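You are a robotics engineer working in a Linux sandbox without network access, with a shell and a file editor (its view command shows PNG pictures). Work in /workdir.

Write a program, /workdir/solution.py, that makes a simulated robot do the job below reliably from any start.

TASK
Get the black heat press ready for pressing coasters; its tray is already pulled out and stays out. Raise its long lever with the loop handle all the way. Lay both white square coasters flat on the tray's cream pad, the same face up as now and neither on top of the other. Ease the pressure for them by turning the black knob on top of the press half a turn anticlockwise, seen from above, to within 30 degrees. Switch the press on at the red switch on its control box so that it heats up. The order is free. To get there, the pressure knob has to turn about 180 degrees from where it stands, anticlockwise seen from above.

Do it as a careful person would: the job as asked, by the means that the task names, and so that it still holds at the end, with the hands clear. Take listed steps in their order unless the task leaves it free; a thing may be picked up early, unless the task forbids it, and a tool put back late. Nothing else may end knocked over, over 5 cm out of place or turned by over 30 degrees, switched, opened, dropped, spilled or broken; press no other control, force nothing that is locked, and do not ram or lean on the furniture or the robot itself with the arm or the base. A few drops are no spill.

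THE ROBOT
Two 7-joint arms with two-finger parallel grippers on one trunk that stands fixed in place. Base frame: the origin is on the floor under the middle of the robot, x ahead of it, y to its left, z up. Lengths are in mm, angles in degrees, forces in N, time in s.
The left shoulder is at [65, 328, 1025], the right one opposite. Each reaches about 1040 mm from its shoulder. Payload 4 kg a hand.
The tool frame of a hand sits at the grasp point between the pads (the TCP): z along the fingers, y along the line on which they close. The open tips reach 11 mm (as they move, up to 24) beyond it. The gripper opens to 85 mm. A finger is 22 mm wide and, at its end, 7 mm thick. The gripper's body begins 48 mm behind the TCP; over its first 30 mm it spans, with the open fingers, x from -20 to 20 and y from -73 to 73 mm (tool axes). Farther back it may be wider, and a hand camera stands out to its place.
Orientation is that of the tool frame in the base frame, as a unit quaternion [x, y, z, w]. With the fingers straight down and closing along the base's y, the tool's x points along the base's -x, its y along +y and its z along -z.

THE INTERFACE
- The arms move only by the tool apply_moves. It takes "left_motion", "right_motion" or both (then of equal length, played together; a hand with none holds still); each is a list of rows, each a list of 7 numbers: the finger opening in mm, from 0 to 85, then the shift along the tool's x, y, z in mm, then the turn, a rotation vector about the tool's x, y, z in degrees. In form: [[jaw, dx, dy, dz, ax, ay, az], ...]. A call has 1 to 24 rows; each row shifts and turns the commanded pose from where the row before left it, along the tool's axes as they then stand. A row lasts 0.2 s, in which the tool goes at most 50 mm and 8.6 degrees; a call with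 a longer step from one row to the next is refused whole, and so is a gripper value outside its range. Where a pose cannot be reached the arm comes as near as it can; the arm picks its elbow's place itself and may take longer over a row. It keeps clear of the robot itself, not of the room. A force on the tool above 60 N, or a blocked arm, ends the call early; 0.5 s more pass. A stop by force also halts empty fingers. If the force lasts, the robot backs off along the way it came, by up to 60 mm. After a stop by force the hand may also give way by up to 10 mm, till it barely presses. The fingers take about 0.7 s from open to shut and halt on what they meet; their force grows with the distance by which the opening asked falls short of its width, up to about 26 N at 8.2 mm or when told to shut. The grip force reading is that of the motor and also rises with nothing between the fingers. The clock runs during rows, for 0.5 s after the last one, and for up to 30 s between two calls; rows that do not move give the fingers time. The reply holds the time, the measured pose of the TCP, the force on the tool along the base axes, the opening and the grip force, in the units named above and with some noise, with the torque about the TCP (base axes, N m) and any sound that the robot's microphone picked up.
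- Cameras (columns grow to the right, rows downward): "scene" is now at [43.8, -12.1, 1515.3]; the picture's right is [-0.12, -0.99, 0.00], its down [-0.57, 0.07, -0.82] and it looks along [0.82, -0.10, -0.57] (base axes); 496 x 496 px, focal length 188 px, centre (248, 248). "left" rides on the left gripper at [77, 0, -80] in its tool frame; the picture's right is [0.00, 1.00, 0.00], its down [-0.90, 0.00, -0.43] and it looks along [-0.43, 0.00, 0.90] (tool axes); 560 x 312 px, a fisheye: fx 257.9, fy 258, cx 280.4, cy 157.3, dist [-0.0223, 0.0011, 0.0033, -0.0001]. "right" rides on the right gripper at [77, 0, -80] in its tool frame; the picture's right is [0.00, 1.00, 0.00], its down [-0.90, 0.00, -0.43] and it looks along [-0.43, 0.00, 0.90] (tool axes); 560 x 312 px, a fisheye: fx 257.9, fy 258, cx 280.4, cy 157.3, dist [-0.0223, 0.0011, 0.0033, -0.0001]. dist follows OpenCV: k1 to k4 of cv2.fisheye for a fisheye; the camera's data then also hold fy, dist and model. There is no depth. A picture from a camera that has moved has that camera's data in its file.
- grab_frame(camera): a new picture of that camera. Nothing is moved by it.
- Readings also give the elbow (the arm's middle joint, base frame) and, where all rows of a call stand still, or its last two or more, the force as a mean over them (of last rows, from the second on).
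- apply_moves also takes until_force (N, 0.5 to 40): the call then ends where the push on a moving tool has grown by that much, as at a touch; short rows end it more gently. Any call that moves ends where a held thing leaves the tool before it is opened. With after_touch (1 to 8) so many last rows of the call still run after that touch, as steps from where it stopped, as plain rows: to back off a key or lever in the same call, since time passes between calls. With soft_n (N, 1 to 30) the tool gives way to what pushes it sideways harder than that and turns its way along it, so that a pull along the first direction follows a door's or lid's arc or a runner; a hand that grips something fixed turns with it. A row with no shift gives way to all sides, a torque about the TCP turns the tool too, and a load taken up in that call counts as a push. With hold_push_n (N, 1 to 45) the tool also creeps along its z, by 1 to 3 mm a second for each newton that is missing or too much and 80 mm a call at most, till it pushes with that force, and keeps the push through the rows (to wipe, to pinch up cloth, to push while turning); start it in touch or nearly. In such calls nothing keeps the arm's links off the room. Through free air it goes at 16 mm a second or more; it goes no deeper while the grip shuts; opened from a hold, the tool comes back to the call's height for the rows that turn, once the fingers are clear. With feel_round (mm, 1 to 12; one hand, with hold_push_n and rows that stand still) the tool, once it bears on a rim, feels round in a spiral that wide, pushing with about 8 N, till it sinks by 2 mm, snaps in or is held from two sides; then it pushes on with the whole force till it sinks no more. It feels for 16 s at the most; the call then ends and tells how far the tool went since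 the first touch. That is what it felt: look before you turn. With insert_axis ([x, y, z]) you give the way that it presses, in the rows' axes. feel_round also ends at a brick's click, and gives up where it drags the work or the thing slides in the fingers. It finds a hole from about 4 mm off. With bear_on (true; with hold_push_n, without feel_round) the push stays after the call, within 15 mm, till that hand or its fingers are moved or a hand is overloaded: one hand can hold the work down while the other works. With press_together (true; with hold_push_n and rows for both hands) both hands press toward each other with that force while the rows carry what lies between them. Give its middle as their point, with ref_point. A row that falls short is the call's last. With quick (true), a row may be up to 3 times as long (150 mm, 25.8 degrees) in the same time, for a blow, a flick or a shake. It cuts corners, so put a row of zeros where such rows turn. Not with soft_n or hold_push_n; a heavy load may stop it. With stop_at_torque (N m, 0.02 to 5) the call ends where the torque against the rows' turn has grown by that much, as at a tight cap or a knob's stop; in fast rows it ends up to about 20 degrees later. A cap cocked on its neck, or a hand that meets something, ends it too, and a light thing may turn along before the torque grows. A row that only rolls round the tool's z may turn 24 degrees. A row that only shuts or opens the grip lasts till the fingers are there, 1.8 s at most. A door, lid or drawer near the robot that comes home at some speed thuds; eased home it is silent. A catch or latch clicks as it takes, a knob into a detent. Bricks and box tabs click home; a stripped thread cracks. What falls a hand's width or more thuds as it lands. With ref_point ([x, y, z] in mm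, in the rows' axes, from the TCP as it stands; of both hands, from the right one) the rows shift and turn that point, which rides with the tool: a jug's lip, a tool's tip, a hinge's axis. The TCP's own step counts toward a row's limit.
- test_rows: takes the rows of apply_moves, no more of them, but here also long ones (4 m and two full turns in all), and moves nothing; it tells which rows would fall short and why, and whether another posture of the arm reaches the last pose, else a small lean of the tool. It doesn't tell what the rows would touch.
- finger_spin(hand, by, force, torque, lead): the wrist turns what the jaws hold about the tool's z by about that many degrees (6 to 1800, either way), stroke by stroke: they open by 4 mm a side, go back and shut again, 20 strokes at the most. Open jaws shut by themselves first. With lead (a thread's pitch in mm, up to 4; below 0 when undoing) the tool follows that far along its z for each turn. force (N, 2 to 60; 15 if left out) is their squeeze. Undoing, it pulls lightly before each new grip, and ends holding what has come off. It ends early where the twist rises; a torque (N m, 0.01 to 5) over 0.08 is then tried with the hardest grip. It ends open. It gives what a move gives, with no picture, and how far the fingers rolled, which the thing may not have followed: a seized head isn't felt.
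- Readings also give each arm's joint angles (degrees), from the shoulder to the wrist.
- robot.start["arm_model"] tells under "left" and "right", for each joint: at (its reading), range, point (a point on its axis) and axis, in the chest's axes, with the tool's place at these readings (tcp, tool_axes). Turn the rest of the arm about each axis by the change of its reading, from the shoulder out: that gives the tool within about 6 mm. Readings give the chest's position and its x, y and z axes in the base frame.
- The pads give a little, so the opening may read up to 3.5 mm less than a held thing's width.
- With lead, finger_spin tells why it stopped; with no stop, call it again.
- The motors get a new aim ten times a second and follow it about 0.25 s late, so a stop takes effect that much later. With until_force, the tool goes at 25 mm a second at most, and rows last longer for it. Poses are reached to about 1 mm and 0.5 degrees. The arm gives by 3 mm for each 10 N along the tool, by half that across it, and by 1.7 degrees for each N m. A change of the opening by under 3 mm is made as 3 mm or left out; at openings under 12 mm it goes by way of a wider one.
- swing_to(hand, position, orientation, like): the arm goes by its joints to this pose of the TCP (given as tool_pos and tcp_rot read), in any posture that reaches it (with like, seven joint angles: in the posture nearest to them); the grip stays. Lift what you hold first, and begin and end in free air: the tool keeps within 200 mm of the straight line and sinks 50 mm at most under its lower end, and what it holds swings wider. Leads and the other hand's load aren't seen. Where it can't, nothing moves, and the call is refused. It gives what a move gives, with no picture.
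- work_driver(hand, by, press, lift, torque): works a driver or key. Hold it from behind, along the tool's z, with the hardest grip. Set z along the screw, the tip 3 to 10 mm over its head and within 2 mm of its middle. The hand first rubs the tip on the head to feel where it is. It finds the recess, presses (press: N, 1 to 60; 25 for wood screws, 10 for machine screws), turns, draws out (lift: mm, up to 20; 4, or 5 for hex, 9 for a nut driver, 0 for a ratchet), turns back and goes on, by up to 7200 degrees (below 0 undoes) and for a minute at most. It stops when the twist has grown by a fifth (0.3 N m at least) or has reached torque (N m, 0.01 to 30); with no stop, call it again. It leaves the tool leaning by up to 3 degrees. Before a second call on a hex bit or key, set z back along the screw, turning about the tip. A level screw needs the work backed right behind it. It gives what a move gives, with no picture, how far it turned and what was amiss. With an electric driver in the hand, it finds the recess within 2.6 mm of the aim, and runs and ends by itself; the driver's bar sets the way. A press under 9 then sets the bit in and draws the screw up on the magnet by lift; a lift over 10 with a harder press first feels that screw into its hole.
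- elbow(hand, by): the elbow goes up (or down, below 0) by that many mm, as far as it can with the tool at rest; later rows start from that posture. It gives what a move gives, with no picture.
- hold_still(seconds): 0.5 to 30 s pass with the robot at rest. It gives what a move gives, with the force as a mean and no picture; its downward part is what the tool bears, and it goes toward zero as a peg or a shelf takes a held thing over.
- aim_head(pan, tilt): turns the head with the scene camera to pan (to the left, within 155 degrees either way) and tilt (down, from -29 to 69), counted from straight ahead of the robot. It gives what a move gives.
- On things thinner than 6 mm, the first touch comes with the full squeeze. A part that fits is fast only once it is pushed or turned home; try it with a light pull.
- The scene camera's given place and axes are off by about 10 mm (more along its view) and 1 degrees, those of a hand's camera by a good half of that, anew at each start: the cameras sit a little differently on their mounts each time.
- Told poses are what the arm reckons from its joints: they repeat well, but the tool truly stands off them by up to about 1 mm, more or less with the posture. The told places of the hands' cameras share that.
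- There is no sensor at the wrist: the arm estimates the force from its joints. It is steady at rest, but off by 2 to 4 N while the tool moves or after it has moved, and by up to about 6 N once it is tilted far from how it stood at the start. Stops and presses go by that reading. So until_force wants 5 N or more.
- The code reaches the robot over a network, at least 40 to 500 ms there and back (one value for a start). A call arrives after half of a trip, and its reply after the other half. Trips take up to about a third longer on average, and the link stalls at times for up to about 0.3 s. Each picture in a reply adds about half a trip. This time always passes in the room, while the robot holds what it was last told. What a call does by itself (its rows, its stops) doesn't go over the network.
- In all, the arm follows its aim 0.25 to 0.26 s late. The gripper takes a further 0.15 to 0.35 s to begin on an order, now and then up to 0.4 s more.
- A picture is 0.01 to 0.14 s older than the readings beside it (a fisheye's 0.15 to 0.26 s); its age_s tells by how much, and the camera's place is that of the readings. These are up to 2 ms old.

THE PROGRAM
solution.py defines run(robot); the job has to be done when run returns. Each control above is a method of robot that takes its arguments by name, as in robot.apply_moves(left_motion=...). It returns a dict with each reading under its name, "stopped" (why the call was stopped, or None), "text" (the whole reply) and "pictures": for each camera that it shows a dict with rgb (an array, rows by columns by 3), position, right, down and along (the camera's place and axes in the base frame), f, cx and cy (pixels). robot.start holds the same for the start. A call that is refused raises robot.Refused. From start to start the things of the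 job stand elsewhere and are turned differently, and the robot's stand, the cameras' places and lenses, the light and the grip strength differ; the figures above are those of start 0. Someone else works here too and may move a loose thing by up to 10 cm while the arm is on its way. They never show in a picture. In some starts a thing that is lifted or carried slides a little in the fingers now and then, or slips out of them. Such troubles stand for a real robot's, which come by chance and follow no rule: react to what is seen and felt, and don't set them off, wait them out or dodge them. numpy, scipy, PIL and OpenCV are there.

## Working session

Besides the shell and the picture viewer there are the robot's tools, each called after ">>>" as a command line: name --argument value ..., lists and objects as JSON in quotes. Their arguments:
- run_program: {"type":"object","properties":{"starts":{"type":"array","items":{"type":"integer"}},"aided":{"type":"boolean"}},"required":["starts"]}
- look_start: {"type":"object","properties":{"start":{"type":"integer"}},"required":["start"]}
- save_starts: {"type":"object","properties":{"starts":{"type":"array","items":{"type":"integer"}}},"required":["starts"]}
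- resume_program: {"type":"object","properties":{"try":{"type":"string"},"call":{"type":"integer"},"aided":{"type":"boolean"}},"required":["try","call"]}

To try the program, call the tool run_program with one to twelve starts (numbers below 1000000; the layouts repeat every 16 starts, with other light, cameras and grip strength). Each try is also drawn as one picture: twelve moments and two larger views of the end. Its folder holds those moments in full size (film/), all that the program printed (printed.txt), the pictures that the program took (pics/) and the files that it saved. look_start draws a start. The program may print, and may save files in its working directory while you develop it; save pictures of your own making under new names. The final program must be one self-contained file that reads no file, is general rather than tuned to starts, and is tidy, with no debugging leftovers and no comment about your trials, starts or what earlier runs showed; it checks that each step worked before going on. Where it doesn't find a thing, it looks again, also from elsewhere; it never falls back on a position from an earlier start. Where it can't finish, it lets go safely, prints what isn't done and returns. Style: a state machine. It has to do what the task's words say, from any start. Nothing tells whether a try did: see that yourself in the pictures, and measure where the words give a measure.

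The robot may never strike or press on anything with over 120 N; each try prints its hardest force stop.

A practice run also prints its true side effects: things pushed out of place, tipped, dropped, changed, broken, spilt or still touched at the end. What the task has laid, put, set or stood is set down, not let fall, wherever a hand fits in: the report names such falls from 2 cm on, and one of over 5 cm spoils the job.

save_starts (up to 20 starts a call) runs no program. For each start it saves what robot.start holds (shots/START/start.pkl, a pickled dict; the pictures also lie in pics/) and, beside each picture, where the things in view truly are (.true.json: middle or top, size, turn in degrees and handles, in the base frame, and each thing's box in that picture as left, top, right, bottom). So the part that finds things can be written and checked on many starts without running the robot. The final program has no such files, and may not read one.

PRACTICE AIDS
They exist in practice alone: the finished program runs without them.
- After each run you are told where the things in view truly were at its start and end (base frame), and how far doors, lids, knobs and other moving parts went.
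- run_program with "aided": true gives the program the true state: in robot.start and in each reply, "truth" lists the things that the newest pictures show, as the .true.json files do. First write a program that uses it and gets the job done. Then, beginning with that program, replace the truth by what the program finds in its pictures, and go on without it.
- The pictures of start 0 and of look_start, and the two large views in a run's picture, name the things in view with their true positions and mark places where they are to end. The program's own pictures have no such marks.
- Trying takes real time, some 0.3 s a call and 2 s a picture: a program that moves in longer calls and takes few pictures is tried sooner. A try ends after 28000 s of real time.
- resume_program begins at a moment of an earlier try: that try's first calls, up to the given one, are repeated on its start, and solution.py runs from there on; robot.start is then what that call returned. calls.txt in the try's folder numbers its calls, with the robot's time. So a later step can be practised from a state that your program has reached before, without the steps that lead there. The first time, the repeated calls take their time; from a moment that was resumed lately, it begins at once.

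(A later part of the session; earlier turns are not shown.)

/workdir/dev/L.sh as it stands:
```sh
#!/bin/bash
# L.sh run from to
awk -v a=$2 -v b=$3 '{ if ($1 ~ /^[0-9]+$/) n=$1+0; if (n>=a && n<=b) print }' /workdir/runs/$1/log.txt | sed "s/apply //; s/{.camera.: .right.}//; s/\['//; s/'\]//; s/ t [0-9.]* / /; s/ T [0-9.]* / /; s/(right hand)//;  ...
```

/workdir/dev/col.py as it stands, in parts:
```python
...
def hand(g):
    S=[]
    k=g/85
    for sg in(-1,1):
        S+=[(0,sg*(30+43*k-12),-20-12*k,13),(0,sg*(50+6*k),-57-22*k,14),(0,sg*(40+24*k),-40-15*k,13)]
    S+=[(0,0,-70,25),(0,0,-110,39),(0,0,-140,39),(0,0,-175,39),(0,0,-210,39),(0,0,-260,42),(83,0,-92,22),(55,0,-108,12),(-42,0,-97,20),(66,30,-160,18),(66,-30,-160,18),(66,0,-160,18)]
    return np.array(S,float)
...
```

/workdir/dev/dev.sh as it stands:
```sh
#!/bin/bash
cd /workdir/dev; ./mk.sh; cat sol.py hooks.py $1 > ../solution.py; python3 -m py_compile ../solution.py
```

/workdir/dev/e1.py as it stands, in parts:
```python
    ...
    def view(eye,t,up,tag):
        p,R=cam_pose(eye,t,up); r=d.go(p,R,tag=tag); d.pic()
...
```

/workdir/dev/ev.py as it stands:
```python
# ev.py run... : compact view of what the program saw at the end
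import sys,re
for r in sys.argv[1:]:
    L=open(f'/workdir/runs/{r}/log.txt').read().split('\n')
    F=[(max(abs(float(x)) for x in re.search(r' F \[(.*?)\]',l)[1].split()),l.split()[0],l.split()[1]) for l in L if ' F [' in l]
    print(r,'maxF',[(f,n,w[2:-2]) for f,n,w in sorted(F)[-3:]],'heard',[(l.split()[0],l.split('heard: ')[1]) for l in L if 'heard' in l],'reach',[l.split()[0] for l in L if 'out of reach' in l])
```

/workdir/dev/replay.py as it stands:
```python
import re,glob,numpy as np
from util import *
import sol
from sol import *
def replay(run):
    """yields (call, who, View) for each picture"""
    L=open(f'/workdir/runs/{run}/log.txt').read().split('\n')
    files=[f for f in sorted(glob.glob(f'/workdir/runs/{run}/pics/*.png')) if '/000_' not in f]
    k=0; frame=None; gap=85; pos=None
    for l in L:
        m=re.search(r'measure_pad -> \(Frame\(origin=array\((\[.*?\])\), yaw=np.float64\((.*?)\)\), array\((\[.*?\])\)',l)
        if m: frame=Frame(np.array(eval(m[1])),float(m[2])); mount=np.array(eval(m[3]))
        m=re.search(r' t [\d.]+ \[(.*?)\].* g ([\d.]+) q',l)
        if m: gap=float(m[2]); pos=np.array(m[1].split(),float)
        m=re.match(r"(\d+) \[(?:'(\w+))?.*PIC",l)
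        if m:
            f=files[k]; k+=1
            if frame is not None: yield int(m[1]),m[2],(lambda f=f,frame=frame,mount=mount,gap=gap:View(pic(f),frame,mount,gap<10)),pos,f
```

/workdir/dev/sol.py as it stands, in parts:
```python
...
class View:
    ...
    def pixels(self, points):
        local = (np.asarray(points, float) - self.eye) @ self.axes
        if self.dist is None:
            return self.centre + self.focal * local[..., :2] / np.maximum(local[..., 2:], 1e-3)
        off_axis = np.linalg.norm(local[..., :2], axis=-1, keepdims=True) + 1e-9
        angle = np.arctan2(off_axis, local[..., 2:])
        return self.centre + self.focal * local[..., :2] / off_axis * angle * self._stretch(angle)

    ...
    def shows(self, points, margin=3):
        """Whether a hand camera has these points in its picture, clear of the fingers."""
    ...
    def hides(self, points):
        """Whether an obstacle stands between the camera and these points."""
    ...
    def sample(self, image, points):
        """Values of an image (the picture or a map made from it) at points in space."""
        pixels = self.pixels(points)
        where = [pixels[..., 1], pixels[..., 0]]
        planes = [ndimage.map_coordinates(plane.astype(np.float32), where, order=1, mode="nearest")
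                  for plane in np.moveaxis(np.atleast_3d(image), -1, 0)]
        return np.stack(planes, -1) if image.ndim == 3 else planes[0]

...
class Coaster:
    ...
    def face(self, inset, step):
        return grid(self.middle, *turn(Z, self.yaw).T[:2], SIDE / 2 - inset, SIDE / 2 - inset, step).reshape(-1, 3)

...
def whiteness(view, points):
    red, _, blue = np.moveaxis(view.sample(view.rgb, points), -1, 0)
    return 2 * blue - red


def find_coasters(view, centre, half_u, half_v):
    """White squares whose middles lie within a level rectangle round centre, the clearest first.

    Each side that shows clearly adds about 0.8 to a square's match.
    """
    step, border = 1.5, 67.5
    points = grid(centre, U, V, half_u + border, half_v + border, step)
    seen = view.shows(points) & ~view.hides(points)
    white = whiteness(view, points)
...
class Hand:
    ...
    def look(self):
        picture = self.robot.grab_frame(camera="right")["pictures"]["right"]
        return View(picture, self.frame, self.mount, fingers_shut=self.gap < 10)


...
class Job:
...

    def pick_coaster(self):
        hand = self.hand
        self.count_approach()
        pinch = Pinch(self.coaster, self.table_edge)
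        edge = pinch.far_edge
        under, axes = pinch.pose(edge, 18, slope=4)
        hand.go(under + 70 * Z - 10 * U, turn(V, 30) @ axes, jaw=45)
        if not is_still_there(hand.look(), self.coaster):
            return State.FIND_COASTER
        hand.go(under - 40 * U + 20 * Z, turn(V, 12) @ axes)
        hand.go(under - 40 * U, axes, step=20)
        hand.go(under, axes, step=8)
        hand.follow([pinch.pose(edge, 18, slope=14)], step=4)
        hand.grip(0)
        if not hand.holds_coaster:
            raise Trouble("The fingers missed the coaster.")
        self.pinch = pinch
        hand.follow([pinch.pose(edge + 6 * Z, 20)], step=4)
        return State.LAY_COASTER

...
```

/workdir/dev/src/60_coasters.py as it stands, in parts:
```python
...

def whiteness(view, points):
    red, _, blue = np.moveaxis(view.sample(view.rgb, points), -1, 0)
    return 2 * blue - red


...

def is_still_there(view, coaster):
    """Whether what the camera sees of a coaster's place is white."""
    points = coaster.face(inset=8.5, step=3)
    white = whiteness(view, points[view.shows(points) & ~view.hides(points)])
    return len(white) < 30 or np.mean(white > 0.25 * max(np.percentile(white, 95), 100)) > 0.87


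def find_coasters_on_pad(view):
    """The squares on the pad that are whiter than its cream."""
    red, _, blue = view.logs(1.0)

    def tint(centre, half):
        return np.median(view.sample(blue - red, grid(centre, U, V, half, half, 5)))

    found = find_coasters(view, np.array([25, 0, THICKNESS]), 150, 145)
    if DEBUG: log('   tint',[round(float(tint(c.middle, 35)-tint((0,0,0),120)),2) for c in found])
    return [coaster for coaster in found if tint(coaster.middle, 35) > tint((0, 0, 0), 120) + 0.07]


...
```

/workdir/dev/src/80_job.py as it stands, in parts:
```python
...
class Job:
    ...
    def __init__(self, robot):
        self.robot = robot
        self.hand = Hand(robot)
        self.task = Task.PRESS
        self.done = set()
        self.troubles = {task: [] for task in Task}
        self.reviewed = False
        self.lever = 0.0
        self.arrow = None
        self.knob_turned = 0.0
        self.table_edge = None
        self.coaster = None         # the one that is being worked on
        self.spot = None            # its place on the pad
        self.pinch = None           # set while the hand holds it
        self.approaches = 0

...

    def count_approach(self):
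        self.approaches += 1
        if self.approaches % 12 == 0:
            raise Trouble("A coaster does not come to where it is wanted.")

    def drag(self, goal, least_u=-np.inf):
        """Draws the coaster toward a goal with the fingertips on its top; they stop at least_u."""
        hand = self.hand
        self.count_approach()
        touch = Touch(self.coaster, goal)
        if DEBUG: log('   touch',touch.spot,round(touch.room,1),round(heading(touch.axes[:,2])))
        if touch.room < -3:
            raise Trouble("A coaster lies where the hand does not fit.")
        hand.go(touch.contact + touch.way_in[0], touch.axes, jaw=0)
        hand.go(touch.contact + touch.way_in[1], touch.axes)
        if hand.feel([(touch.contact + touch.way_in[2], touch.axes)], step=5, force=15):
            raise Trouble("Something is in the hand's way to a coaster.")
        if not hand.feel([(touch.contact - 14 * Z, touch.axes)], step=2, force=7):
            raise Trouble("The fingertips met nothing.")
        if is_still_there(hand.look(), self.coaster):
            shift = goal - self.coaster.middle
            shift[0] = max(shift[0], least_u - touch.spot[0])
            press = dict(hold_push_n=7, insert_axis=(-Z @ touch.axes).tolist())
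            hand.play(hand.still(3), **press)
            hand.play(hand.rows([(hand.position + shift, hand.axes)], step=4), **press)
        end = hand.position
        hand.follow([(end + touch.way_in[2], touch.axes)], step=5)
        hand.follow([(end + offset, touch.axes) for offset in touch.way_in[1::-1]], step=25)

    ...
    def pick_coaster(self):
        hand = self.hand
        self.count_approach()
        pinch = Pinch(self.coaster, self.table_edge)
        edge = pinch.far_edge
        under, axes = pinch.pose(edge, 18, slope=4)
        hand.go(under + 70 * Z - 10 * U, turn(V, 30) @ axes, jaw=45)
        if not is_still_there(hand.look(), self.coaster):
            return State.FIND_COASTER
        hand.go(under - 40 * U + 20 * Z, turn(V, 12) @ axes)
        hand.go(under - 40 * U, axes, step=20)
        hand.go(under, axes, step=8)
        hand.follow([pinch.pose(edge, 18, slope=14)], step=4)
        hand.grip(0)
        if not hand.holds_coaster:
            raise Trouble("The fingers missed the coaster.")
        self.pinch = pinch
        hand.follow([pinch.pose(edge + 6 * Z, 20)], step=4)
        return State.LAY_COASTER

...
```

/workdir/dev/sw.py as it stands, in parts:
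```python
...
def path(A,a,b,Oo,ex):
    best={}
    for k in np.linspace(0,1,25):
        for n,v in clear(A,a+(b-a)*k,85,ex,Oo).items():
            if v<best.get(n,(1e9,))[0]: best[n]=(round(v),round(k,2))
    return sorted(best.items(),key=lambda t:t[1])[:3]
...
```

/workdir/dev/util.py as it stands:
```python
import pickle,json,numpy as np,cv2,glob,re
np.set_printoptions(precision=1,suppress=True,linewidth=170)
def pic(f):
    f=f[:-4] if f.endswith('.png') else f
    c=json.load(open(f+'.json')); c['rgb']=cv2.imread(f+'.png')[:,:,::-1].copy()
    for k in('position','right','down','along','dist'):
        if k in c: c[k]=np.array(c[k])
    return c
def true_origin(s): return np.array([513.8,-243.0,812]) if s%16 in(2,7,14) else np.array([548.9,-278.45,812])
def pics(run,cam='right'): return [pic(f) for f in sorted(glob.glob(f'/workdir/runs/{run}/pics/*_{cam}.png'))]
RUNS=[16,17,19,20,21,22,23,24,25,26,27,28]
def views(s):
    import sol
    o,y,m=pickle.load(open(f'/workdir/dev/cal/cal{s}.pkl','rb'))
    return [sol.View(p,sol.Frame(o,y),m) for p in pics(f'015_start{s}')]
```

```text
truly, at the start (base frame, mm): heat press lever middle [704.0, 98.0, 1115.0], turned to -0.0 degrees (shut 0.0, open 75.0); blank coaster middle [524.0, 110.0, 722.0], turned 148.0 degrees; heat press pad top [549.0, -279.0, 812.0], turned -45.0 degrees; blank coaster middle [580.0, 0.0, 722.0], turned -45.0 degrees; pressure knob middle [969.0, -170.0, 1145.0], turned to -0.0 degrees (shut -270.0, open 270.0); pearl vinyl roll middle [545.0, 401.0, 1018.0], turned -45.0 degrees; roll end cap middle [413.0, 269.0, 908.0], turned -45.0 degrees; opal vinyl roll middle [582.0, 365.0, 1021.0], turned -45.0 degrees; pale vinyl roll middle [541.0, 398.0, 965.0], turned -45.0 degrees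; roll end cap middle [451.0, 233.0, 909.0], turned -45.0 degrees; bronze vinyl roll middle [577.0, 361.0, 965.0], turned -45.0 degrees; glitter gold vinyl roll middle [529.0, 385.0, 908.0], turned -45.0 degrees; satin black vinyl roll middle [634.0, 302.0, 1027.0], turned -45.0 degrees; roll end cap middle [555.0, 140.0, 1027.0], turned -45.0 degrees; glitter purple vinyl roll middle [567.0, 350.0, 909.0], turned -45.0 degrees; roll end cap middle [507.0, 174.0, 917.0], turned -45.0 degrees
truly, at the end (base frame, mm): heat press lever middle [797.0, 4.0, 1259.0], turned to 74.9 degrees (shut 0.0, open 75.0); blank coaster middle [626.0, -297.0, 814.0], turned 174.0 degrees; heat press pad top [549.0, -279.0, 812.0], turned -45.0 degrees; blank coaster middle [531.0, -198.0, 814.0], turned -15.0 degrees; pressure knob middle [969.0, -170.0, 1145.0], turned to -175.9 degrees (shut -270.0, open 270.0); red power switch middle [839.0, -291.0, 938.0], turned to 22.0 degrees (shut 0.0, open 22.0); pearl vinyl roll middle [545.0, 401.0, 1018.0], turned -45.0 degrees; roll end cap middle [413.0, 269.0, 908.0], turned -45.0 degrees; opal vinyl roll middle [582.0, 365.0, 1021.0], turned -45.0 degrees; pale vinyl roll middle [541.0, 398.0, 965.0], turned -45.0 degrees; roll end cap middle [451.0, 233.0, 909.0], turned -45.0 degrees; bronze vinyl roll middle [577.0, 361.0, 965.0], turned -45.0 degrees; glitter gold vinyl roll middle [529.0, 385.0, 908.0], turned -45.0 degrees; satin black vinyl roll middle [634.0, 302.0, 1027.0], turned -45.0 degrees; roll end cap middle [555.0, 140.0, 1027.0], turned -45.0 degrees; glitter purple vinyl roll middle [567.0, 350.0, 909.0], turned -45.0 degrees
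truly, parts that move: heat press lever turns from 0 (shut) to 75 (open) degrees: -0 at the start, -0 to 75 on the way, 74.9 at the end; pressure knob turns from -270 (shut) to 270 (open) degrees: -0 at the start, -176.4 to 0.4 on the way, -175.9 at the end; red power switch turns from 0 (shut) to 22 (open) degrees: -0 at the start, -0 to 22 on the way, 22 at the end; heat press tray slides from 0 (shut) to 310 (open) mm: 310 at the start, 310 to 310 on the way, 310 at the end; heat press start key slides from 0 (shut) to 2 (open) mm: -0 at the start, -0 to -0 on the way, -0 at the end; heat press plus key slides from 0 (shut) to 2 (open) mm: -0 at the start, -0 to -0 on the way, -0 at the end; toggle link turns from -3 (shut) to 140 (open) degrees: -0 at the start, -0 to 132.8 on the way, 132.7 at the end; heat press swing arm turns from 0 (shut) to 46 (open) degrees: -0 at the start, -0 to -0 on the way, -0 at the end
The press is ready.

start 119: the program ran to its end; ended at 377 s after 171 calls; force stops 0; side effects: none; picture: runs/024_start119/film.png
truly, at the start (base frame, mm): heat press lever middle [669.0, 134.0, 1115.0], turned to -0.0 degrees (shut 0.0, open 75.0); blank coaster middle [474.0, 113.0, 722.0], turned -45.0 degrees; heat press pad top [514.0, -243.0, 812.0], turned -45.0 degrees; blank coaster middle [596.0, 73.0, 722.0], turned 43.0 degrees; pressure knob middle [934.0, -135.0, 1145.0], turned to -0.0 degrees (shut -270.0, open 270.0); red power switch middle [803.0, -257.0, 937.0], turned to -0.0 degrees (shut 0.0, open 22.0); pearl vinyl roll middle [509.0, 436.0, 1018.0], turned -45.0 degrees; opal vinyl roll middle [547.0, 400.0, 1021.0], turned -45.0 degrees; roll end cap middle [378.0, 304.0, 908.0], turned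 -45.0 degrees; pale vinyl roll middle [505.0, 433.0, 965.0], turned -45.0 degrees; roll end cap middle [416.0, 269.0, 909.0], turned -45.0 degrees; roll end cap middle [520.0, 176.0, 1027.0], turned -45.0 degrees; bronze vinyl roll middle [542.0, 396.0, 965.0], turned -45.0 degrees; satin black vinyl roll middle [598.0, 337.0, 1027.0], turned -45.0 degrees; roll end cap middle [511.0, 171.0, 973.0], turned -45.0 degrees; roll end cap middle [471.0, 209.0, 917.0], turned -45.0 degrees
truly, at the end (base frame, mm): heat press lever middle [762.0, 40.0, 1259.0], turned to 74.9 degrees (shut 0.0, open 75.0); blank coaster middle [590.0, -262.0, 814.0], turned -13.0 degrees; heat press pad top [514.0, -243.0, 812.0], turned -45.0 degrees; blank coaster middle [497.0, -154.0, 814.0], turned 79.0 degrees; pressure knob middle [934.0, -135.0, 1145.0], turned to -179.9 degrees (shut -270.0, open 270.0); red power switch middle [804.0, -256.0, 938.0], turned to 22.0 degrees (shut 0.0, open 22.0); pearl vinyl roll middle [509.0, 436.0, 1018.0], turned -45.0 degrees; opal vinyl roll middle [547.0, 400.0, 1021.0], turned -45.0 degrees; roll end cap middle [378.0, 304.0, 908.0], turned -45.0 degrees; pale vinyl roll middle [505.0, 433.0, 965.0], turned -45.0 degrees; roll end cap middle [416.0, 269.0, 909.0], turned -45.0 degrees; roll end cap middle [520.0, 176.0, 1027.0], turned -45.0 degrees; bronze vinyl roll middle [542.0, 396.0, 965.0], turned -45.0 degrees; satin black vinyl roll middle [598.0, 337.0, 1027.0], turned -45.0 degrees; roll end cap middle [511.0, 171.0, 973.0], turned -45.0 degrees; roll end cap middle [471.0, 209.0, 917.0], turned -45.0 degrees
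truly, parts that move: heat press lever turns from 0 (shut) to 75 (open) degrees: -0 at the start, -0 to 75 on the way, 74.9 at the end; pressure knob turns from -270 (shut) to 270 (open) degrees: -0 at the start, -180.3 to 0.8 on the way, -179.9 at the end; red power switch turns from 0 (shut) to 22 (open) degrees: -0 at the start, -0 to 22 on the way, 22 at the end; heat press tray slides from 0 (shut) to 310 (open) mm: 310 at the start, 310 to 310 on the way, 310 at the end; heat press start key slides from 0 (shut) to 2 (open) mm: -0 at the start, -0 to -0 on the way, -0 at the end; toggle link turns from -3 (shut) to 140 (open) degrees: -0 at the start, -0 to 132.8 on the way, 132.7 at the end; heat press swing arm turns from 0 (shut) to 46 (open) degrees: -0 at the start, -0 to -0 on the way, -0 at the end; lifting collar slides from -4 (shut) to 4 (open) mm: 0 at the start, -2 to 0 on the way, -2 at the end
The press is ready.

start 120: the program ran to its end; ended at 335 s after 178 calls; force stops 0; side effects: none; picture: runs/024_start120/film.png
truly, at the start (base frame, mm): heat press lever middle [704.0, 98.0, 1115.0], turned to -0.0 degrees (shut 0.0, open 75.0); blank coaster middle [496.0, 91.0, 722.0], turned 139.0 degrees; heat press pad top [549.0, -279.0, 812.0], turned -45.0 degrees; blank coaster middle [580.0, 0.0, 722.0], turned -45.0 degrees; pressure knob middle [969.0, -170.0, 1145.0], turned to -0.0 degrees (shut -270.0, open 270.0); red power switch middle [839.0, -292.0, 937.0], turned to -0.0 degrees (shut 0.0, open 22.0); pearl vinyl roll middle [545.0, 401.0, 1018.0], turned -45.0 degrees; roll end cap middle [413.0, 269.0, 908.0], turned -45.0 degrees; opal vinyl roll middle [582.0, 365.0, 1021.0], turned -45.0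 degrees; pale vinyl roll middle [541.0, 398.0, 965.0], turned -45.0 degrees; roll end cap middle [451.0, 233.0, 909.0], turned -45.0 degrees; bronze vinyl roll middle [577.0, 361.0, 965.0], turned -45.0 degrees; glitter gold vinyl roll middle [529.0, 385.0, 908.0], turned -45.0 degrees; satin black vinyl roll middle [634.0, 302.0, 1027.0], turned -45.0 degrees; roll end cap middle [555.0, 140.0, 1027.0], turned -45.0 degrees; glitter purple vinyl roll middle [567.0, 350.0, 909.0], turned -45.0 degrees
truly, at the end (base frame, mm): heat press lever middle [797.0, 4.0, 1259.0], turned to 75.0 degrees (shut 0.0, open 75.0); blank coaster middle [626.0, -279.0, 814.0], turned 172.0 degrees; heat press pad top [549.0, -279.0, 812.0], turned -45.0 degrees; blank coaster middle [530.0, -195.0, 814.0], turned -12.0 degrees; pressure knob middle [969.0, -170.0, 1145.0], turned to -181.0 degrees (shut -270.0, open 270.0); red power switch middle [839.0, -291.0, 938.0], turned to 22.0 degrees (shut 0.0, open 22.0); pearl vinyl roll middle [545.0, 401.0, 1018.0], turned -45.0 degrees; roll end cap middle [413.0, 269.0, 908.0], turned -45.0 degrees; opal vinyl roll middle [582.0, 365.0, 1021.0], turned -45.0 degrees; pale vinyl roll middle [541.0, 398.0, 965.0], turned -45.0 degrees; roll end cap middle [451.0, 233.0, 909.0], turned -45.0 degrees; bronze vinyl roll middle [577.0, 361.0, 965.0], turned -45.0 degrees; glitter gold vinyl roll middle [529.0, 385.0, 908.0], turned -45.0 degrees; satin black vinyl roll middle [634.0, 302.0, 1027.0], turned -45.0 degrees; roll end cap middle [555.0, 140.0, 1027.0], turned -45.0 degrees; glitter purple vinyl roll middle [567.0, 350.0, 909.0], turned -45.0 degrees
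truly, parts that move: heat press lever turns from 0 (shut) to 75 (open) degrees: -0 at the start, -0 to 75 on the way, 75 at the end; pressure knob turns from -270 (shut) to 270 (open) degrees: -0 at the start, -181.3 to 0.6 on the way, -181 at the end; red power switch turns from 0 (shut) to 22 (open) degrees: -0 at the start, -0 to 22 on the way, 22 at the end; heat press tray slides from 0 (shut) to 310 (open) mm: 310 at the start, 310 to 310 on the way, 310 at the end; heat press start key slides from 0 (shut) to 2 (open) mm: -0 at the start, -0 to -0 on the way, -0 at the end; heat press plus key slides from 0 (shut) to 2 (open) mm: -0 at the start, -0 to -0 on the way, -0 at the end; toggle link turns from -3 (shut) to 140 (open) degrees: -0 at the start, -0 to 132.8 on the way, 132.7 at the end; heat press swing arm turns from 0 (shut) to 46 (open) degrees: -0 at the start, -0 to -0 on the way, -0 at the end
moved? call 116 [218.5 174. ]
moved? call 125 [218.5 174. ]
The press is ready.

start 121: the program ran to its end; ended at 329 s after 173 calls; force stops 0; side effects: none; picture: runs/024_start121/film.png
truly, at the start (base frame, mm): heat press lever middle [704.0, 98.0, 1115.0], turned to -0.0 degrees (shut 0.0, open 75.0); blank coaster middle [513.0, 99.0, 722.0], turned -144.0 degrees; heat press pad top [549.0, -279.0, 812.0], turned -45.0 degrees; blank coaster middle [580.0, 0.0, 722.0], turned -45.0 degrees; pressure knob middle [969.0, -170.0, 1145.0], turned to -0.0 degrees (shut -270.0, open 270.0); red power switch middle [839.0, -292.0, 937.0], turned to -0.0 degrees (shut 0.0, open 22.0); pearl vinyl roll middle [545.0, 401.0, 1018.0], turned -45.0 degrees; roll end cap middle [413.0, 269.0, 908.0], turned -45.0 degrees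; opal vinyl roll middle [582.0, 365.0, 1021.0], turned -45.0 degrees; pale vinyl roll middle [541.0, 398.0, 965.0], turned -45.0 degrees; roll end cap middle [451.0, 233.0, 909.0], turned -45.0 degrees; bronze vinyl roll middle [577.0, 361.0, 965.0], turned -45.0 degrees; glitter gold vinyl roll middle [529.0, 385.0, 908.0], turned -45.0 degrees; satin black vinyl roll middle [634.0, 302.0, 1027.0], turned -45.0 degrees; roll end cap middle [555.0, 140.0, 1027.0], turned -45.0 degrees; glitter purple vinyl roll middle [567.0, 350.0, 909.0], turned -45.0 degrees
truly, at the end (base frame, mm): heat press lever middle [797.0, 4.0, 1259.0], turned to 74.9 degrees (shut 0.0, open 75.0); blank coaster middle [625.0, -289.0, 814.0], turned -105.0 degrees; heat press pad top [549.0, -279.0, 812.0], turned -45.0 degrees; blank coaster middle [530.0, -201.0, 814.0], turned -14.0 degrees; pressure knob middle [969.0, -170.0, 1145.0], turned to -179.2 degrees (shut -270.0, open 270.0); red power switch middle [839.0, -292.0, 938.0], turned to 22.0 degrees (shut 0.0, open 22.0); pearl vinyl roll middle [545.0, 401.0, 1018.0], turned -45.0 degrees; roll end cap middle [413.0, 269.0, 908.0], turned -45.0 degrees; opal vinyl roll middle [582.0, 365.0, 1021.0], turned -45.0 degrees; pale vinyl roll middle [541.0, 398.0, 965.0], turned -45.0 degrees; roll end cap middle [451.0, 233.0, 909.0], turned -45.0 degrees; bronze vinyl roll middle [577.0, 361.0, 965.0], turned -45.0 degrees; glitter gold vinyl roll middle [529.0, 385.0, 908.0], turned -45.0 degrees; satin black vinyl roll middle [634.0, 302.0, 1027.0], turned -45.0 degrees; roll end cap middle [555.0, 140.0, 1027.0], turned -45.0 degrees; glitter purple vinyl roll middle [567.0, 350.0, 909.0], turned -45.0 degrees
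truly, parts that move: heat press lever turns from 0 (shut) to 75 (open) degrees: -0 at the start, -0 to 75 on the way, 74.9 at the end; pressure knob turns from -270 (shut) to 270 (open) degrees: -0 at the start, -179.5 to 0.4 on the way, -179.2 at the end; red power switch turns from 0 (shut) to 22 (open) degrees: -0 at the start, -0 to 22 on the way, 22 at the end; heat press tray slides from 0 (shut) to 310 (open) mm: 310 at the start, 310 to 310 on the way, 310 at the end; heat press start key slides from 0 (shut) to 2 (open) mm: -0 at the start, -0 to -0 on the way, -0 at the end; heat press plus key slides from 0 (shut) to 2 (open) mm: -0 at the start, -0 to -0 on the way, -0 at the end; toggle link turns from -3 (shut) to 140 (open) degrees: -0 at the start, -0 to 132.8 on the way, 132.7 at the end; heat press swing arm turns from 0 (shut) to 46 (open) degrees: -0 at the start, -0 to -0 on the way, -0 at the end
The press is ready.

start 122: the program ran to its end; ended at 316 s after 173 calls; force stops 0; side effects: none; picture: runs/024_start122/film.png
truly, at the start (base frame, mm): heat press lever middle [704.0, 98.0, 1115.0], turned to -0.0 degrees (shut 0.0, open 75.0); blank coaster middle [518.0, 110.0, 722.0], turned -141.0 degrees; heat press pad top [549.0, -279.0, 812.0], turned -45.0 degrees; blank coaster middle [580.0, 0.0, 722.0], turned -45.0 degrees; pressure knob middle [969.0, -170.0, 1145.0], turned to -0.0 degrees (shut -270.0, open 270.0); red power switch middle [839.0, -292.0, 937.0], turned to -0.0 degrees (shut 0.0, open 22.0); pearl vinyl roll middle [545.0, 401.0, 1018.0], turned -45.0 degrees; roll end cap middle [413.0, 269.0, 908.0], turned -45.0 degrees; opal vinyl roll middle [582.0, 365.0, 1021.0], turned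 -45.0 degrees; pale vinyl roll middle [541.0, 398.0, 965.0], turned -45.0 degrees; roll end cap middle [451.0, 233.0, 909.0], turned -45.0 degrees; bronze vinyl roll middle [577.0, 361.0, 965.0], turned -45.0 degrees; glitter gold vinyl roll middle [529.0, 385.0, 908.0], turned -45.0 degrees; satin black vinyl roll middle [634.0, 302.0, 1027.0], turned -45.0 degrees; roll end cap middle [555.0, 140.0, 1027.0], turned -45.0 degrees; glitter purple vinyl roll middle [567.0, 350.0, 909.0], turned -45.0 degrees
truly, at the end (base frame, mm): heat press lever middle [797.0, 4.0, 1259.0], turned to 75.0 degrees (shut 0.0, open 75.0); blank coaster middle [626.0, -289.0, 814.0], turned -111.0 degrees; heat press pad top [549.0, -279.0, 812.0], turned -45.0 degrees; blank coaster middle [530.0, -193.0, 814.0], turned -10.0 degrees; pressure knob middle [969.0, -170.0, 1145.0], turned to -178.9 degrees (shut -270.0, open 270.0); red power switch middle [839.0, -291.0, 938.0], turned to 22.0 degrees (shut 0.0, open 22.0); pearl vinyl roll middle [545.0, 401.0, 1018.0], turned -45.0 degrees; roll end cap middle [413.0, 269.0, 908.0], turned -45.0 degrees; opal vinyl roll middle [582.0, 365.0, 1021.0], turned -45.0 degrees; pale vinyl roll middle [541.0, 398.0, 965.0], turned -45.0 degrees; roll end cap middle [451.0, 233.0, 909.0], turned -45.0 degrees; bronze vinyl roll middle [577.0, 361.0, 965.0], turned -45.0 degrees; glitter gold vinyl roll middle [529.0, 385.0, 908.0], turned -45.0 degrees; satin black vinyl roll middle [634.0, 302.0, 1027.0], turned -45.0 degrees; roll end cap middle [555.0, 140.0, 1027.0], turned -45.0 degrees; glitter purple vinyl roll middle [567.0, 350.0, 909.0], turned -45.0 degrees
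truly, parts that move: heat press lever turns from 0 (shut) to 75 (open) degrees: -0 at the start, -0 to 75 on the way, 75 at the end; pressure knob turns from -270 (shut) to 270 (open) degrees: -0 at the start, -179.2 to 0.9 on the way, -178.9 at the end; red power switch turns from 0 (shut) to 22 (open) degrees: -0 at the start, -0 to 22 on the way, 22 at the end; heat press tray slides from 0 (shut) to 310 (open) mm: 310 at the start, 310 to 310 on the way, 310 at the end; heat press start key slides from 0 (shut) to 2 (open) mm: -0 at the start, -0 to -0 on the way, -0 at the end; heat press plus key slides from 0 (shut) to 2 (open) mm: -0 at the start, -0 to -0 on the way, -0 at the end; toggle link turns from -3 (shut) to 140 (open) degrees: -0 at the start, -0 to 132.8 on the way, 132.7 at the end; heat press swing arm turns from 0 (shut) to 46 (open) degrees: -0 at the start, -0 to -0 on the way, -0 at the end
The press is ready.

start 126: the program ran to its end; ended at 960 s after 515 calls; force stops 0; side effects: none; picture: runs/024_start126/film.png
truly, at the start (base frame, mm): heat press lever middle [669.0, 134.0, 1115.0], turned to -0.0 degrees (shut 0.0, open 75.0); blank coaster middle [499.0, 151.0, 722.0], turned 140.0 degrees; heat press pad top [514.0, -243.0, 812.0], turned -45.0 degrees; blank coaster middle [544.0, 35.0, 722.0], turned -45.0 degrees; pressure knob middle [934.0, -135.0, 1145.0], turned to -0.0 degrees (shut -270.0, open 270.0); pearl vinyl roll middle [509.0, 436.0, 1018.0], turned -45.0 degrees; opal vinyl roll middle [547.0, 400.0, 1021.0], turned -45.0 degrees; roll end cap middle [378.0, 304.0, 908.0], turned -45.0 degrees; pale vinyl roll middle [505.0, 433.0, 965.0], turned -45.0 degrees; roll end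 cap middle [416.0, 269.0, 909.0], turned -45.0 degrees; roll end cap middle [520.0, 176.0, 1027.0], turned -45.0 degrees; bronze vinyl roll middle [542.0, 396.0, 965.0], turned -45.0 degrees; satin black vinyl roll middle [598.0, 337.0, 1027.0], turned -45.0 degrees; roll end cap middle [511.0, 171.0, 973.0], turned -45.0 degrees; roll end cap middle [471.0, 209.0, 917.0], turned -45.0 degrees; glitter gold vinyl roll middle [494.0, 420.0, 908.0], turned -45.0 degrees
truly, at the end (base frame, mm): heat press lever middle [762.0, 40.0, 1259.0], turned to 75.0 degrees (shut 0.0, open 75.0); blank coaster middle [503.0, 157.0, 722.0], turned 139.0 degrees; heat press pad top [514.0, -243.0, 812.0], turned -45.0 degrees; blank coaster middle [544.0, 35.0, 722.0], turned -45.0 degrees; pressure knob middle [934.0, -135.0, 1145.0], turned to -177.2 degrees (shut -270.0, open 270.0); pearl vinyl roll middle [509.0, 436.0, 1018.0], turned -45.0 degrees; opal vinyl roll middle [547.0, 400.0, 1021.0], turned -45.0 degrees; roll end cap middle [378.0, 304.0, 908.0], turned -45.0 degrees; pale vinyl roll middle [505.0, 433.0, 965.0], turned -45.0 degrees; roll end cap middle [416.0, 269.0, 909.0], turned -45.0 degrees; roll end cap middle [520.0, 176.0, 1027.0], turned -45.0 degrees; bronze vinyl roll middle [542.0, 396.0, 965.0], turned -45.0 degrees; satin black vinyl roll middle [598.0, 337.0, 1027.0], turned -45.0 degrees; roll end cap middle [511.0, 171.0, 973.0], turned -45.0 degrees; roll end cap middle [471.0, 209.0, 917.0], turned -45.0 degrees; glitter gold vinyl roll middle [494.0, 420.0, 908.0], turned -45.0 degrees
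truly, parts that move: heat press lever turns from 0 (shut) to 75 (open) degrees: -0 at the start, -0 to 75 on the way, 75 at the end; pressure knob turns from -270 (shut) to 270 (open) degrees: -0 at the start, -177.2 to 0.6 on the way, -177.2 at the end; red power switch turns from 0 (shut) to 22 (open) degrees: -0 at the start, -0 to 22 on the way, 22 at the end; heat press tray slides from 0 (shut) to 310 (open) mm: 310 at the start, 310 to 310 on the way, 310 at the end; heat press start key slides from 0 (shut) to 2 (open) mm: -0 at the start, -0 to -0 on the way, -0 at the end; toggle link turns from -3 (shut) to 140 (open) degrees: -0 at the start, -0 to 132.8 on the way, 132.7 at the end; heat press swing arm turns from 0 (shut) to 46 (open) degrees: -0 at the start, -0 to -0 on the way, -0 at the end; lifting collar slides from -4 (shut) to 4 (open) mm: 0 at the start, -2 to 0 on the way, -2 at the end
moved? call 82 [266.5 288. ]
moved? call 91 [266.5 288. ]
moved? call 100 [266.5 288. ]
moved? call 109 [268.  289.5]
moved? call 118 [268. 288.]
moved? call 127 [268. 288.]
moved? call 136 [268. 288.]
moved? call 145 [268.  289.5]
moved? call 154 [268.  289.5]
moved? call 163 [268.  289.5]
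moved? call 172 [269.5 289.5]
TROUBLE at call 176 COASTERS A coaster does not come to where it is wanted.
moved? call 189 [269.5 289.5]
moved? call 198 [269.5 289.5]
moved? call 207 [269.5 289.5]
moved? call 216 [269.5 288. ]
moved? call 225 [269.5 289.5]
moved? call 234 [269.5 291. ]
moved? call 243 [269.5 289.5]
moved? call 252 [269.5 289.5]
moved? call 261 [269.5 289.5]
moved? call 270 [272.5 289.5]
moved? call 279 [271.  289.5]
TROUBLE at call 283 COASTERS A coaster does not come to where it is wanted.
moved? call 297 [271.  289.5]
moved? call 306 [272.5 289.5]
moved? call 315 [272.5 289.5]
moved? call 324 [272.5 289.5]
moved? call 333 [272.5 289.5]
moved? call 342 [272.5 289.5]
moved? call 351 [272.5 289.5]
moved? call 360 [274.  289.5]
moved? call 369 [272.5 289.5]
moved? call 378 [272.5 289.5]
moved? call 387 [272.5 289.5]
TROUBLE at call 391 COASTERS A coaster does not come to where it is wanted.
moved? call 405 [272.5 291. ]
moved? call 414 [272.5 289.5]
moved? call 423 [274.  289.5]
moved? call 432 [272.5 291. ]
moved? call 441 [272.5 289.5]
moved? call 450 [274.  289.5]
moved? call 459 [274.  289.5]
moved? call 468 [274.  289.5]
moved? call 477 [274. 291.]
moved? call 486 [275.5 291. ]
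moved? call 495 [275.5 289.5]
TROUBLE at call 499 COASTERS A coaster does not come to where it is wanted.
Not done: lay both coasters on the pad. A coaster does not come to where it is wanted.
```

```bash
cd /workdir/dev; cat > t.py <<'E'
from replay import *
import sys
ims=[]
for run,call in (('024_start113',117),('024_start126',82),('024_start112',118),('024_start114',80),('024_start120',116),('023_start106',97)):
    last=None
    for n,who,v,pos,f in replay(run):
        if who=='find_coaster': last=v
        if n==call:
            found=find_coasters(last(),np.array([250,220,-87.]),105,115)
            c=min(found,key=lambda c:np.linalg.norm(c.middle[:2]-pos[:2])); V_=v()
            pts=c.face(8.5,3); pts=pts[V_.shows(pts)&~V_.hides(pts)]
            w=whiteness(V_,pts); ok=w>0.25*max(np.percentile(w,95),100)
            print(run,n,c.middle,len(pts),round(ok.mean(),2),np.percentile(w,[5,20,50,95]))
            im=V_.rgb[:,:,::-1].copy()
            for p,o in zip(V_.pixels(pts),ok): im[int(p[1]),int(p[0])]=(0,255,0) if o else (0,0,255)
            for p,o in zip(V_.pixels(pts),ok):
                if not o: cv2.circle(im,(int(p[0]),int(p[1])),1,(0,0,255),-1)
            ims.append(im); break
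cv2.imwrite('a.png',np.vstack([np.hstack(ims[i:i+2]) for i in (0,2,4)]))
E
python3 t.py
```

```text
024_start113 117 [244.  163.5 -87. ] 328 0.75 [  5.3  17.4  50.2 116.5]
024_start126 82 [266.5 288.  -87. ] 406 0.66 [ 25.7  34.1  43.1 155.5]
024_start112 118 [268.  163.5 -87. ] 297 0.0 [-47.7 -43.7 -39.5 -20.1]
024_start114 80 [265.  289.5 -87. ] 397 0.5 [-25.  -20.9  42.1 172.3]
024_start120 116 [218.5 174.  -87. ] 303 0.83 [ 16.5  35.   44.4 113.9]
023_start106 97 [218.5 174.  -87. ] 304 0.58 [-49.5 -27.6  84.5 105.1]
```

View /workdir/dev/a.png

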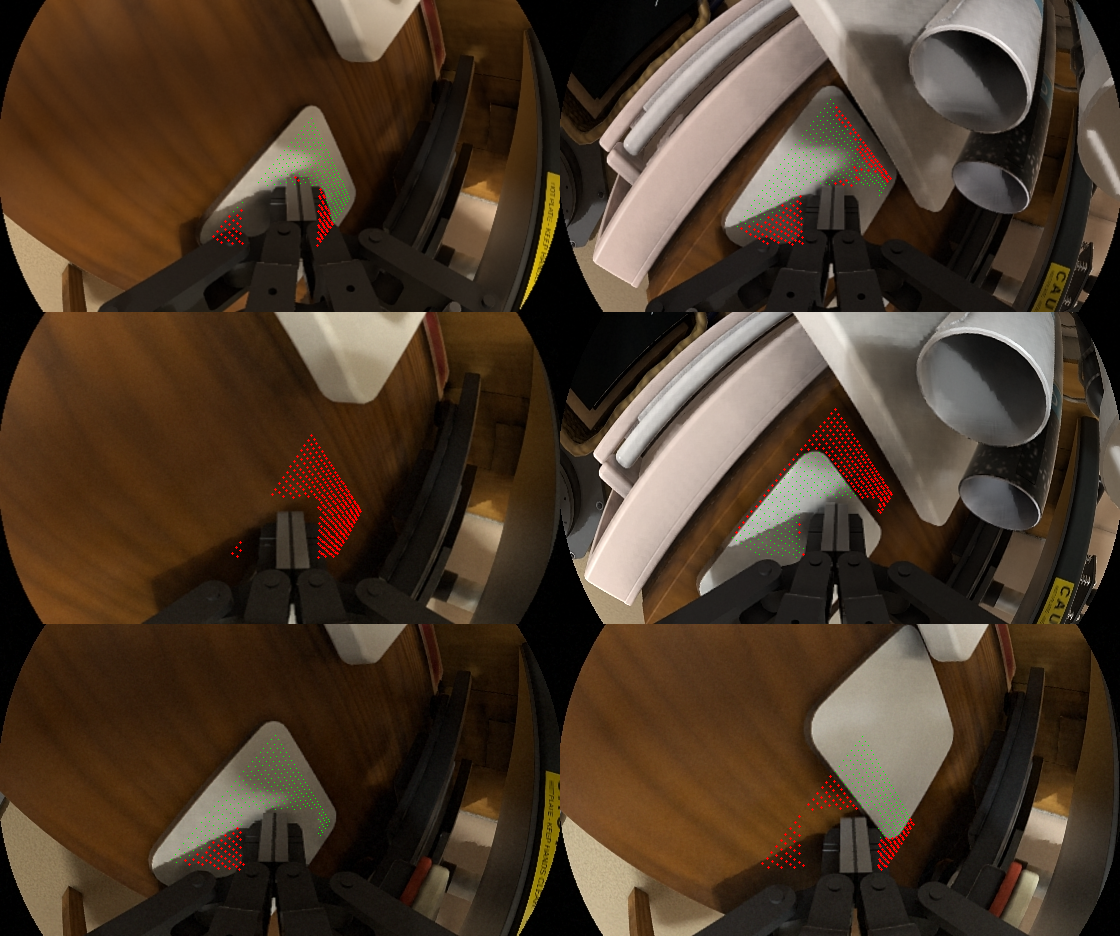

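```bash
cd /workdir/dev; cat > t.py <<'E'
from replay import *
import sys,os
def ratio(view,c,inset=6.5):
    pts=c.face(inset,3); pts=pts[view.shows(pts)&~view.hides(pts)]
    r,_,b=view.sample(view.rgb,pts).T
    return (b+1)/(r+1)
runs=[os.path.basename(r) for r in sorted(glob.glob('../runs/02[1-4]_*')) if '022_start108' not in r]
rows=[]
for run in runs:
    last=None;k=0;prev=None
    for n,who,v,pos,f in replay(run):
        if who in('find_coaster',None): last=v
        if who in('look_again','drag','pick_coaster'):
            k+=1
            if k>7: break
            found=find_coasters(last(),np.array([250,220,-87.]),105,115)
            c=min(found,key=lambda c:np.linalg.norm(c.middle[:2]-pos[:2])); V_=v()
            q=ratio(V_,c)
            out=[ratio(V_,Coaster(c.middle+d*U,c.yaw)) for d in (12,16,22)]
            rows.append((run,n,pos[2]>-40,np.percentile(q,3),[(q>t).mean() for t in(.45,.5,.55)],[(o>.5).mean() for o in out],np.percentile(out[2],10)))
for r in rows:
    if r[4][1]<0.985: print(r[0],r[1],r[2],round(r[3],2),np.round(r[4],2).tolist())
good=[r for r in rows if r[4][1]>0.9]
print(len(rows),len(good))
for pick in (0,1):
    g=[r for r in good if r[2]==pick]
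    print('pick',pick,'p3 ratio',np.percentile([r[3] for r in g],[0,10,50,100]).round(2).tolist(),'brown',np.percentile([r[6] for r in g],[0,50,90,100]).round(2).tolist())
    print(' shifted',[np.percentile([r[5][i] for r in g],[0,50,90,100]).round(2).tolist() for i in range(3)])
E
python3 t.py
```

```text
Traceback (most recent call last):
  File "/workdir/dev/t.py", line 20, in <module>
    rows.append((run,n,pos[2]>-40,np.percentile(q,3),[(q>t).mean() for t in(.45,.5,.55)],[(o>.5).mean() for o in out],np.percentile(out[2],10)))
                                  ~~~~~~~~~~~~~^^^^^
IndexError: index -1 is out of bounds for axis 0 with size 0
```

```bash
cd /workdir/dev; sed -i 's/            q=ratio(V_,c)/            q=ratio(V_,c)\n            if len(q)<30: print("few",run,n,f,c.middle,pos); continue/' t.py; python3 t.py 2>&1 | tail -50
```

```text
few 023_start104 89 /workdir/runs/023_start104/pics/113_right.png [217.  175.5 -87. ] [ 49.3 -40.6  28.1]
few 024_start118 115 /workdir/runs/024_start118/pics/144_right.png [217.  175.5 -87. ] [ 43.2 -52.1  28.3]
023_start106 97 False 0.14 [0.63, 0.62, 0.62]
024_start112 118 False 0.06 [0.02, 0.02, 0.02]
024_start114 80 False 0.17 [0.55, 0.53, 0.53]
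130 127
pick 0 p3 ratio [0.57, 0.69, 0.79, 0.92] brown [0.08, 0.21, 0.72, 0.91]
 shifted [[0.82, 0.9, 0.97, 1.0], [0.75, 0.83, 0.99, 1.0], [0.62, 0.74, 0.99, 1.0]]
pick 1 p3 ratio [0.69, 0.7, 0.8, 0.91] brown [0.18, 0.28, 0.33, 0.38]
 shifted [[0.92, 0.96, 0.96, 0.97], [0.86, 0.9, 0.93, 0.93], [0.79, 0.83, 0.86, 0.86]]
```

```bash
cd /workdir/dev; python3 - <<'E'
p='src/60_coasters.py'; s=open(p).read()
old=s[s.index("def is_still_there"):s.index("def find_coasters_on_pad")]
s=s.replace(old,'''def is_still_there(view, coaster):
    """Whether no brown shows where the camera sees the coaster's place."""
    points = coaster.face(inset=6.5, step=3)
    white = whiteness(view, points[view.shows(points) & ~view.hides(points)]) > 0
    return len(white) > 30 and white.mean() > 0.96


''')
s=s.replace('''def whiteness(view, points):
''','''def whiteness(view, points):
    """Above zero on white, also in shadow, and below zero on brown."""
''')
open(p,'w').write(s)
p='src/80_job.py'; s=open(p).read()
s=s.replace('''    def count_approach(self):''','''    def coaster_has_moved(self):
        """Looks at the coaster from close by, unless it has just been found again where it was missed."""
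        found_again = self.missed and np.linalg.norm(self.missed.middle - self.coaster.middle) < 5
        self.missed = None if found_again or is_still_there(self.hand.look(), self.coaster) else self.coaster
        return self.missed is not None

    def count_approach(self):''')
s=s.replace("        if is_still_there(hand.look(), self.coaster):\n","        if not self.coaster_has_moved():\n")
s=s.replace("        if not is_still_there(hand.look(), self.coaster):\n","        if self.coaster_has_moved():\n")
s=s.replace("""        self.spot = None            # its place on the pad
""","""        self.missed = None          # the one that was not at its place when the hand got there
        self.spot = None            # its place on the pad
""")
open(p,'w').write(s)
E
./dev.sh; python3 ev.py $(ls ../runs | grep ^024); ./L.sh 024_start118 100 122 140 | grep -v False; for s in 112 114; do grep -B1 -A12 "NOT THERE" ../runs/024_start$s/log.txt | grep "cand.*True"; done
```

```text
024_start112 maxF [(7.7, '85', 'drag:969'), (8.6, '29', 'ease_lever_home:838'), (8.7, '129', 'drag:970')] heard [('161', 'click')] reach []
024_start113 maxF [(10.8, '27', 'ease_lever_home:838'), (11.1, '25', 'ease_lever_home:838'), (16.3, '28', 'ease_lever_home:838')] heard [('526', 'click')] reach []
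024_start114 maxF [(7.3, '102', 'drag:970'), (7.4, '137', 'drag:970'), (7.5, '136', 'drag:969')] heard [('27', 'thud'), ('169', 'click')] reach []
024_start115 maxF [(7.2, '84', 'drag:970'), (9.2, '118', 'drag:970'), (9.6, '27', 'ease_lever_home:838')] heard [('27', 'thud'), ('150', 'click')] reach []
024_start116 maxF [(9.6, '22', 'raise_lever:823'), (10.9, '28', 'ease_lever_home:838'), (16.9, '29', 'ease_lever_home:838')] heard [('163', 'click')] reach []
024_start117 maxF [(6.5, '122', 'drag:969'), (7.5, '88', 'drag:969'), (9.7, '28', 'ease_lever_home:838')] heard [('155', 'click')] reach []
024_start118 maxF [(7.4, '23', 'ease_lever_home:838'), (8.5, '27', 'ease_lever_home:838'), (14.3, '28', 'ease_lever_home:838')] heard [('164', 'click')] reach []
024_start119 maxF [(8.4, '129', 'drag:969'), (9.4, '27', 'ease_lever_home:838'), (14.8, '28', 'ease_lever_home:838')] heard [('27', 'thud'), ('161', 'click')] reach []
024_start120 maxF [(8.0, '137', 'drag:970'), (8.1, '83', 'drag:969'), (8.7, '28', 'ease_lever_home:838')] heard [('27', 'thud'), ('168', 'click')] reach []
024_start121 maxF [(7.6, '130', 'drag:969'), (8.7, '28', 'ease_lever_home:838'), (14.8, '29', 'ease_lever_home:838')] heard [('28', 'thud'), ('163', 'click')] reach []
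024_start122 maxF [(9.0, '86', 'drag:970'), (10.3, '28', 'ease_lever_home:838'), (16.3, '29', 'ease_lever_home:838')] heard [('28', 'thud'), ('163', 'click')] reach []
024_start126 maxF [(6.7, '27', 'ease_lever_home:838'), (6.9, '24', 'ease_lever_home:838'), (12.1, '28', 'ease_lever_home:838')] heard [('27', 'thud'), ('508', 'click')] reach []
100 set_down:1018 9 [ 11.1 -67.8 82.1] yp 9 39 F [1.4 2.3 2.3] g 4.8 q [-60,57,-60,106,172,-22,10]
101 set_down:1021 11 [ 11. -68.1 74.7] yp 9 38 F [ 1.4 -0.1 4.5] g 4.8 q [-58,56,-55,106,158,-21,25] stopped in row 8 : the force on the too
102 set_down:1024 1 [ 11.5 -67.2 74.7] yp 9 39 F [ 0.5 -0.2 2.4] g 20.0 q [-58,55,-54,106,158,-22,24]
103 set_down:1025 4 [ 5.1 -72.6 55.8] yp 8 39 F [1.2 1.5 4. ] g 20.0 q [-58,57,-52,107,155,-21,30]
104 set_down:1024 1 [ 5.1 -72.5 55.8] yp 8 39 F [1.2 1.5 4. ] g 29.9 q [-58,57,-52,107,155,-21,30]
105 set_down:1025 4 [ 1.7 -75. 37.6] yp 9 39 F [1.2 0.5 4.2] g 29.9 q [-57,58,-50,106,152,-21,34]
106 set_down:1026 15 [-30.5 -98. 38.6] yp 9 39 F [1.1 0.8 1. ] g 29.9 q [-59,57,-47,104,150,-27,38]
107 lay_coaster:1012 9 [ 20.6 51.4 189.3] yp 9 39 F [ 0.2 -0.4 2.4] g 29.9 q [-60,30,-61,119,134,-25,28]
108 check_pad:902 1 [ 20.1 50.7 189.1] yp 9 39 F [ 0.3 -0.3 2.3] g 85.1 q [-60,30,-61,119,134,-26,28]
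109 check_pad:903 swing 0 [ 30.3 44.8 300.2] yp 0 80 F [1.3 0.9 1.8] g 85.1 q [-30,34,-75,72,32,87,97]
110 check_pad:904 PIC 
 cand [ 49. -53.5] 37.5 3.0 True
 cand [-78.5 99.5] 0.0 1.64 True
 tint [0.16,0.0]
 touch [ 49. -53.5 5. ] 17.9 -15
111 drag:959 6 [-37.6 -43.9 153.5] yp -15 62 F [0.6 0.6 2.8] g 0.0 q [-60,38,-75,109,40,38,90]
112 drag:960 3 [ 12.2 -42.7 103.3] yp -15 62 F [ 0.6 -0.1 2.5] g 0.0 q [-46,41,-62,108,47,31,82]
113 drag:961 14 [ 43.3 -52.8 41.5] yp -15 62 F [0.5 1.1 2.8] g 0.0 q [-35,45,-50,106,54,23,75]
114 drag:963 13 [ 43.2 -52.1 28.3] yp -15 62 F [0.8 0.9 2.5] g 0.0 q [-34,46,-47,107,56,20,73] stopped in row 10 : the force on the tool cha
115 drag:965 PIC 
116 drag:969 3 [ 43.4 -52.3 28.2] yp -15 62 F [-0.7 1.6 7.3] g 0.0 q [-34,46,-47,108,56,19,73]
117 drag:970 5 [ 34.9 -68.2 28.4] yp -15 61 F [1.3 1.3 6. ] g 0.0 q [-37,47,-49,106,56,21,76]
118 drag:972 4 [ 34.4 -66.9 37.2] yp -15 62 F [0.8 0.1 0.3] g 0.0 q [-37,47,-50,106,54,23,78]
119 drag:973 7 [-46.7 -59.8 152.1] yp -15 62 F [1.5 0.8 1.4] g 0.0 q [-61,39,-74,107,39,39,93]
120 check_pad:902 1 [-46.4 -59.9 151.9] yp -15 62 F [1.4 0.9 1.5] g 85.1 q [-61,39,-74,107,39,39,93]
121 check_pad:903 swing 0 [ 30. 45.4 300. ] yp -1 80 F [1.1 0.5 1.3] g 85.1 q [-30,34,-75,72,32,87,97]
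122 check_pad:904 PIC 
 cand [ 43. -68.5] 40.5 2.99 True
 cand [-78.5 99.5] 0.0 1.66 True
 tint [0.16,0.0]
   cand [209.5 132. ] 6.0 1.93 True
   cand [236.5 279. ] 0.0 3.5 True
   cand [217.  175.5] 0.0 3.12 True
```

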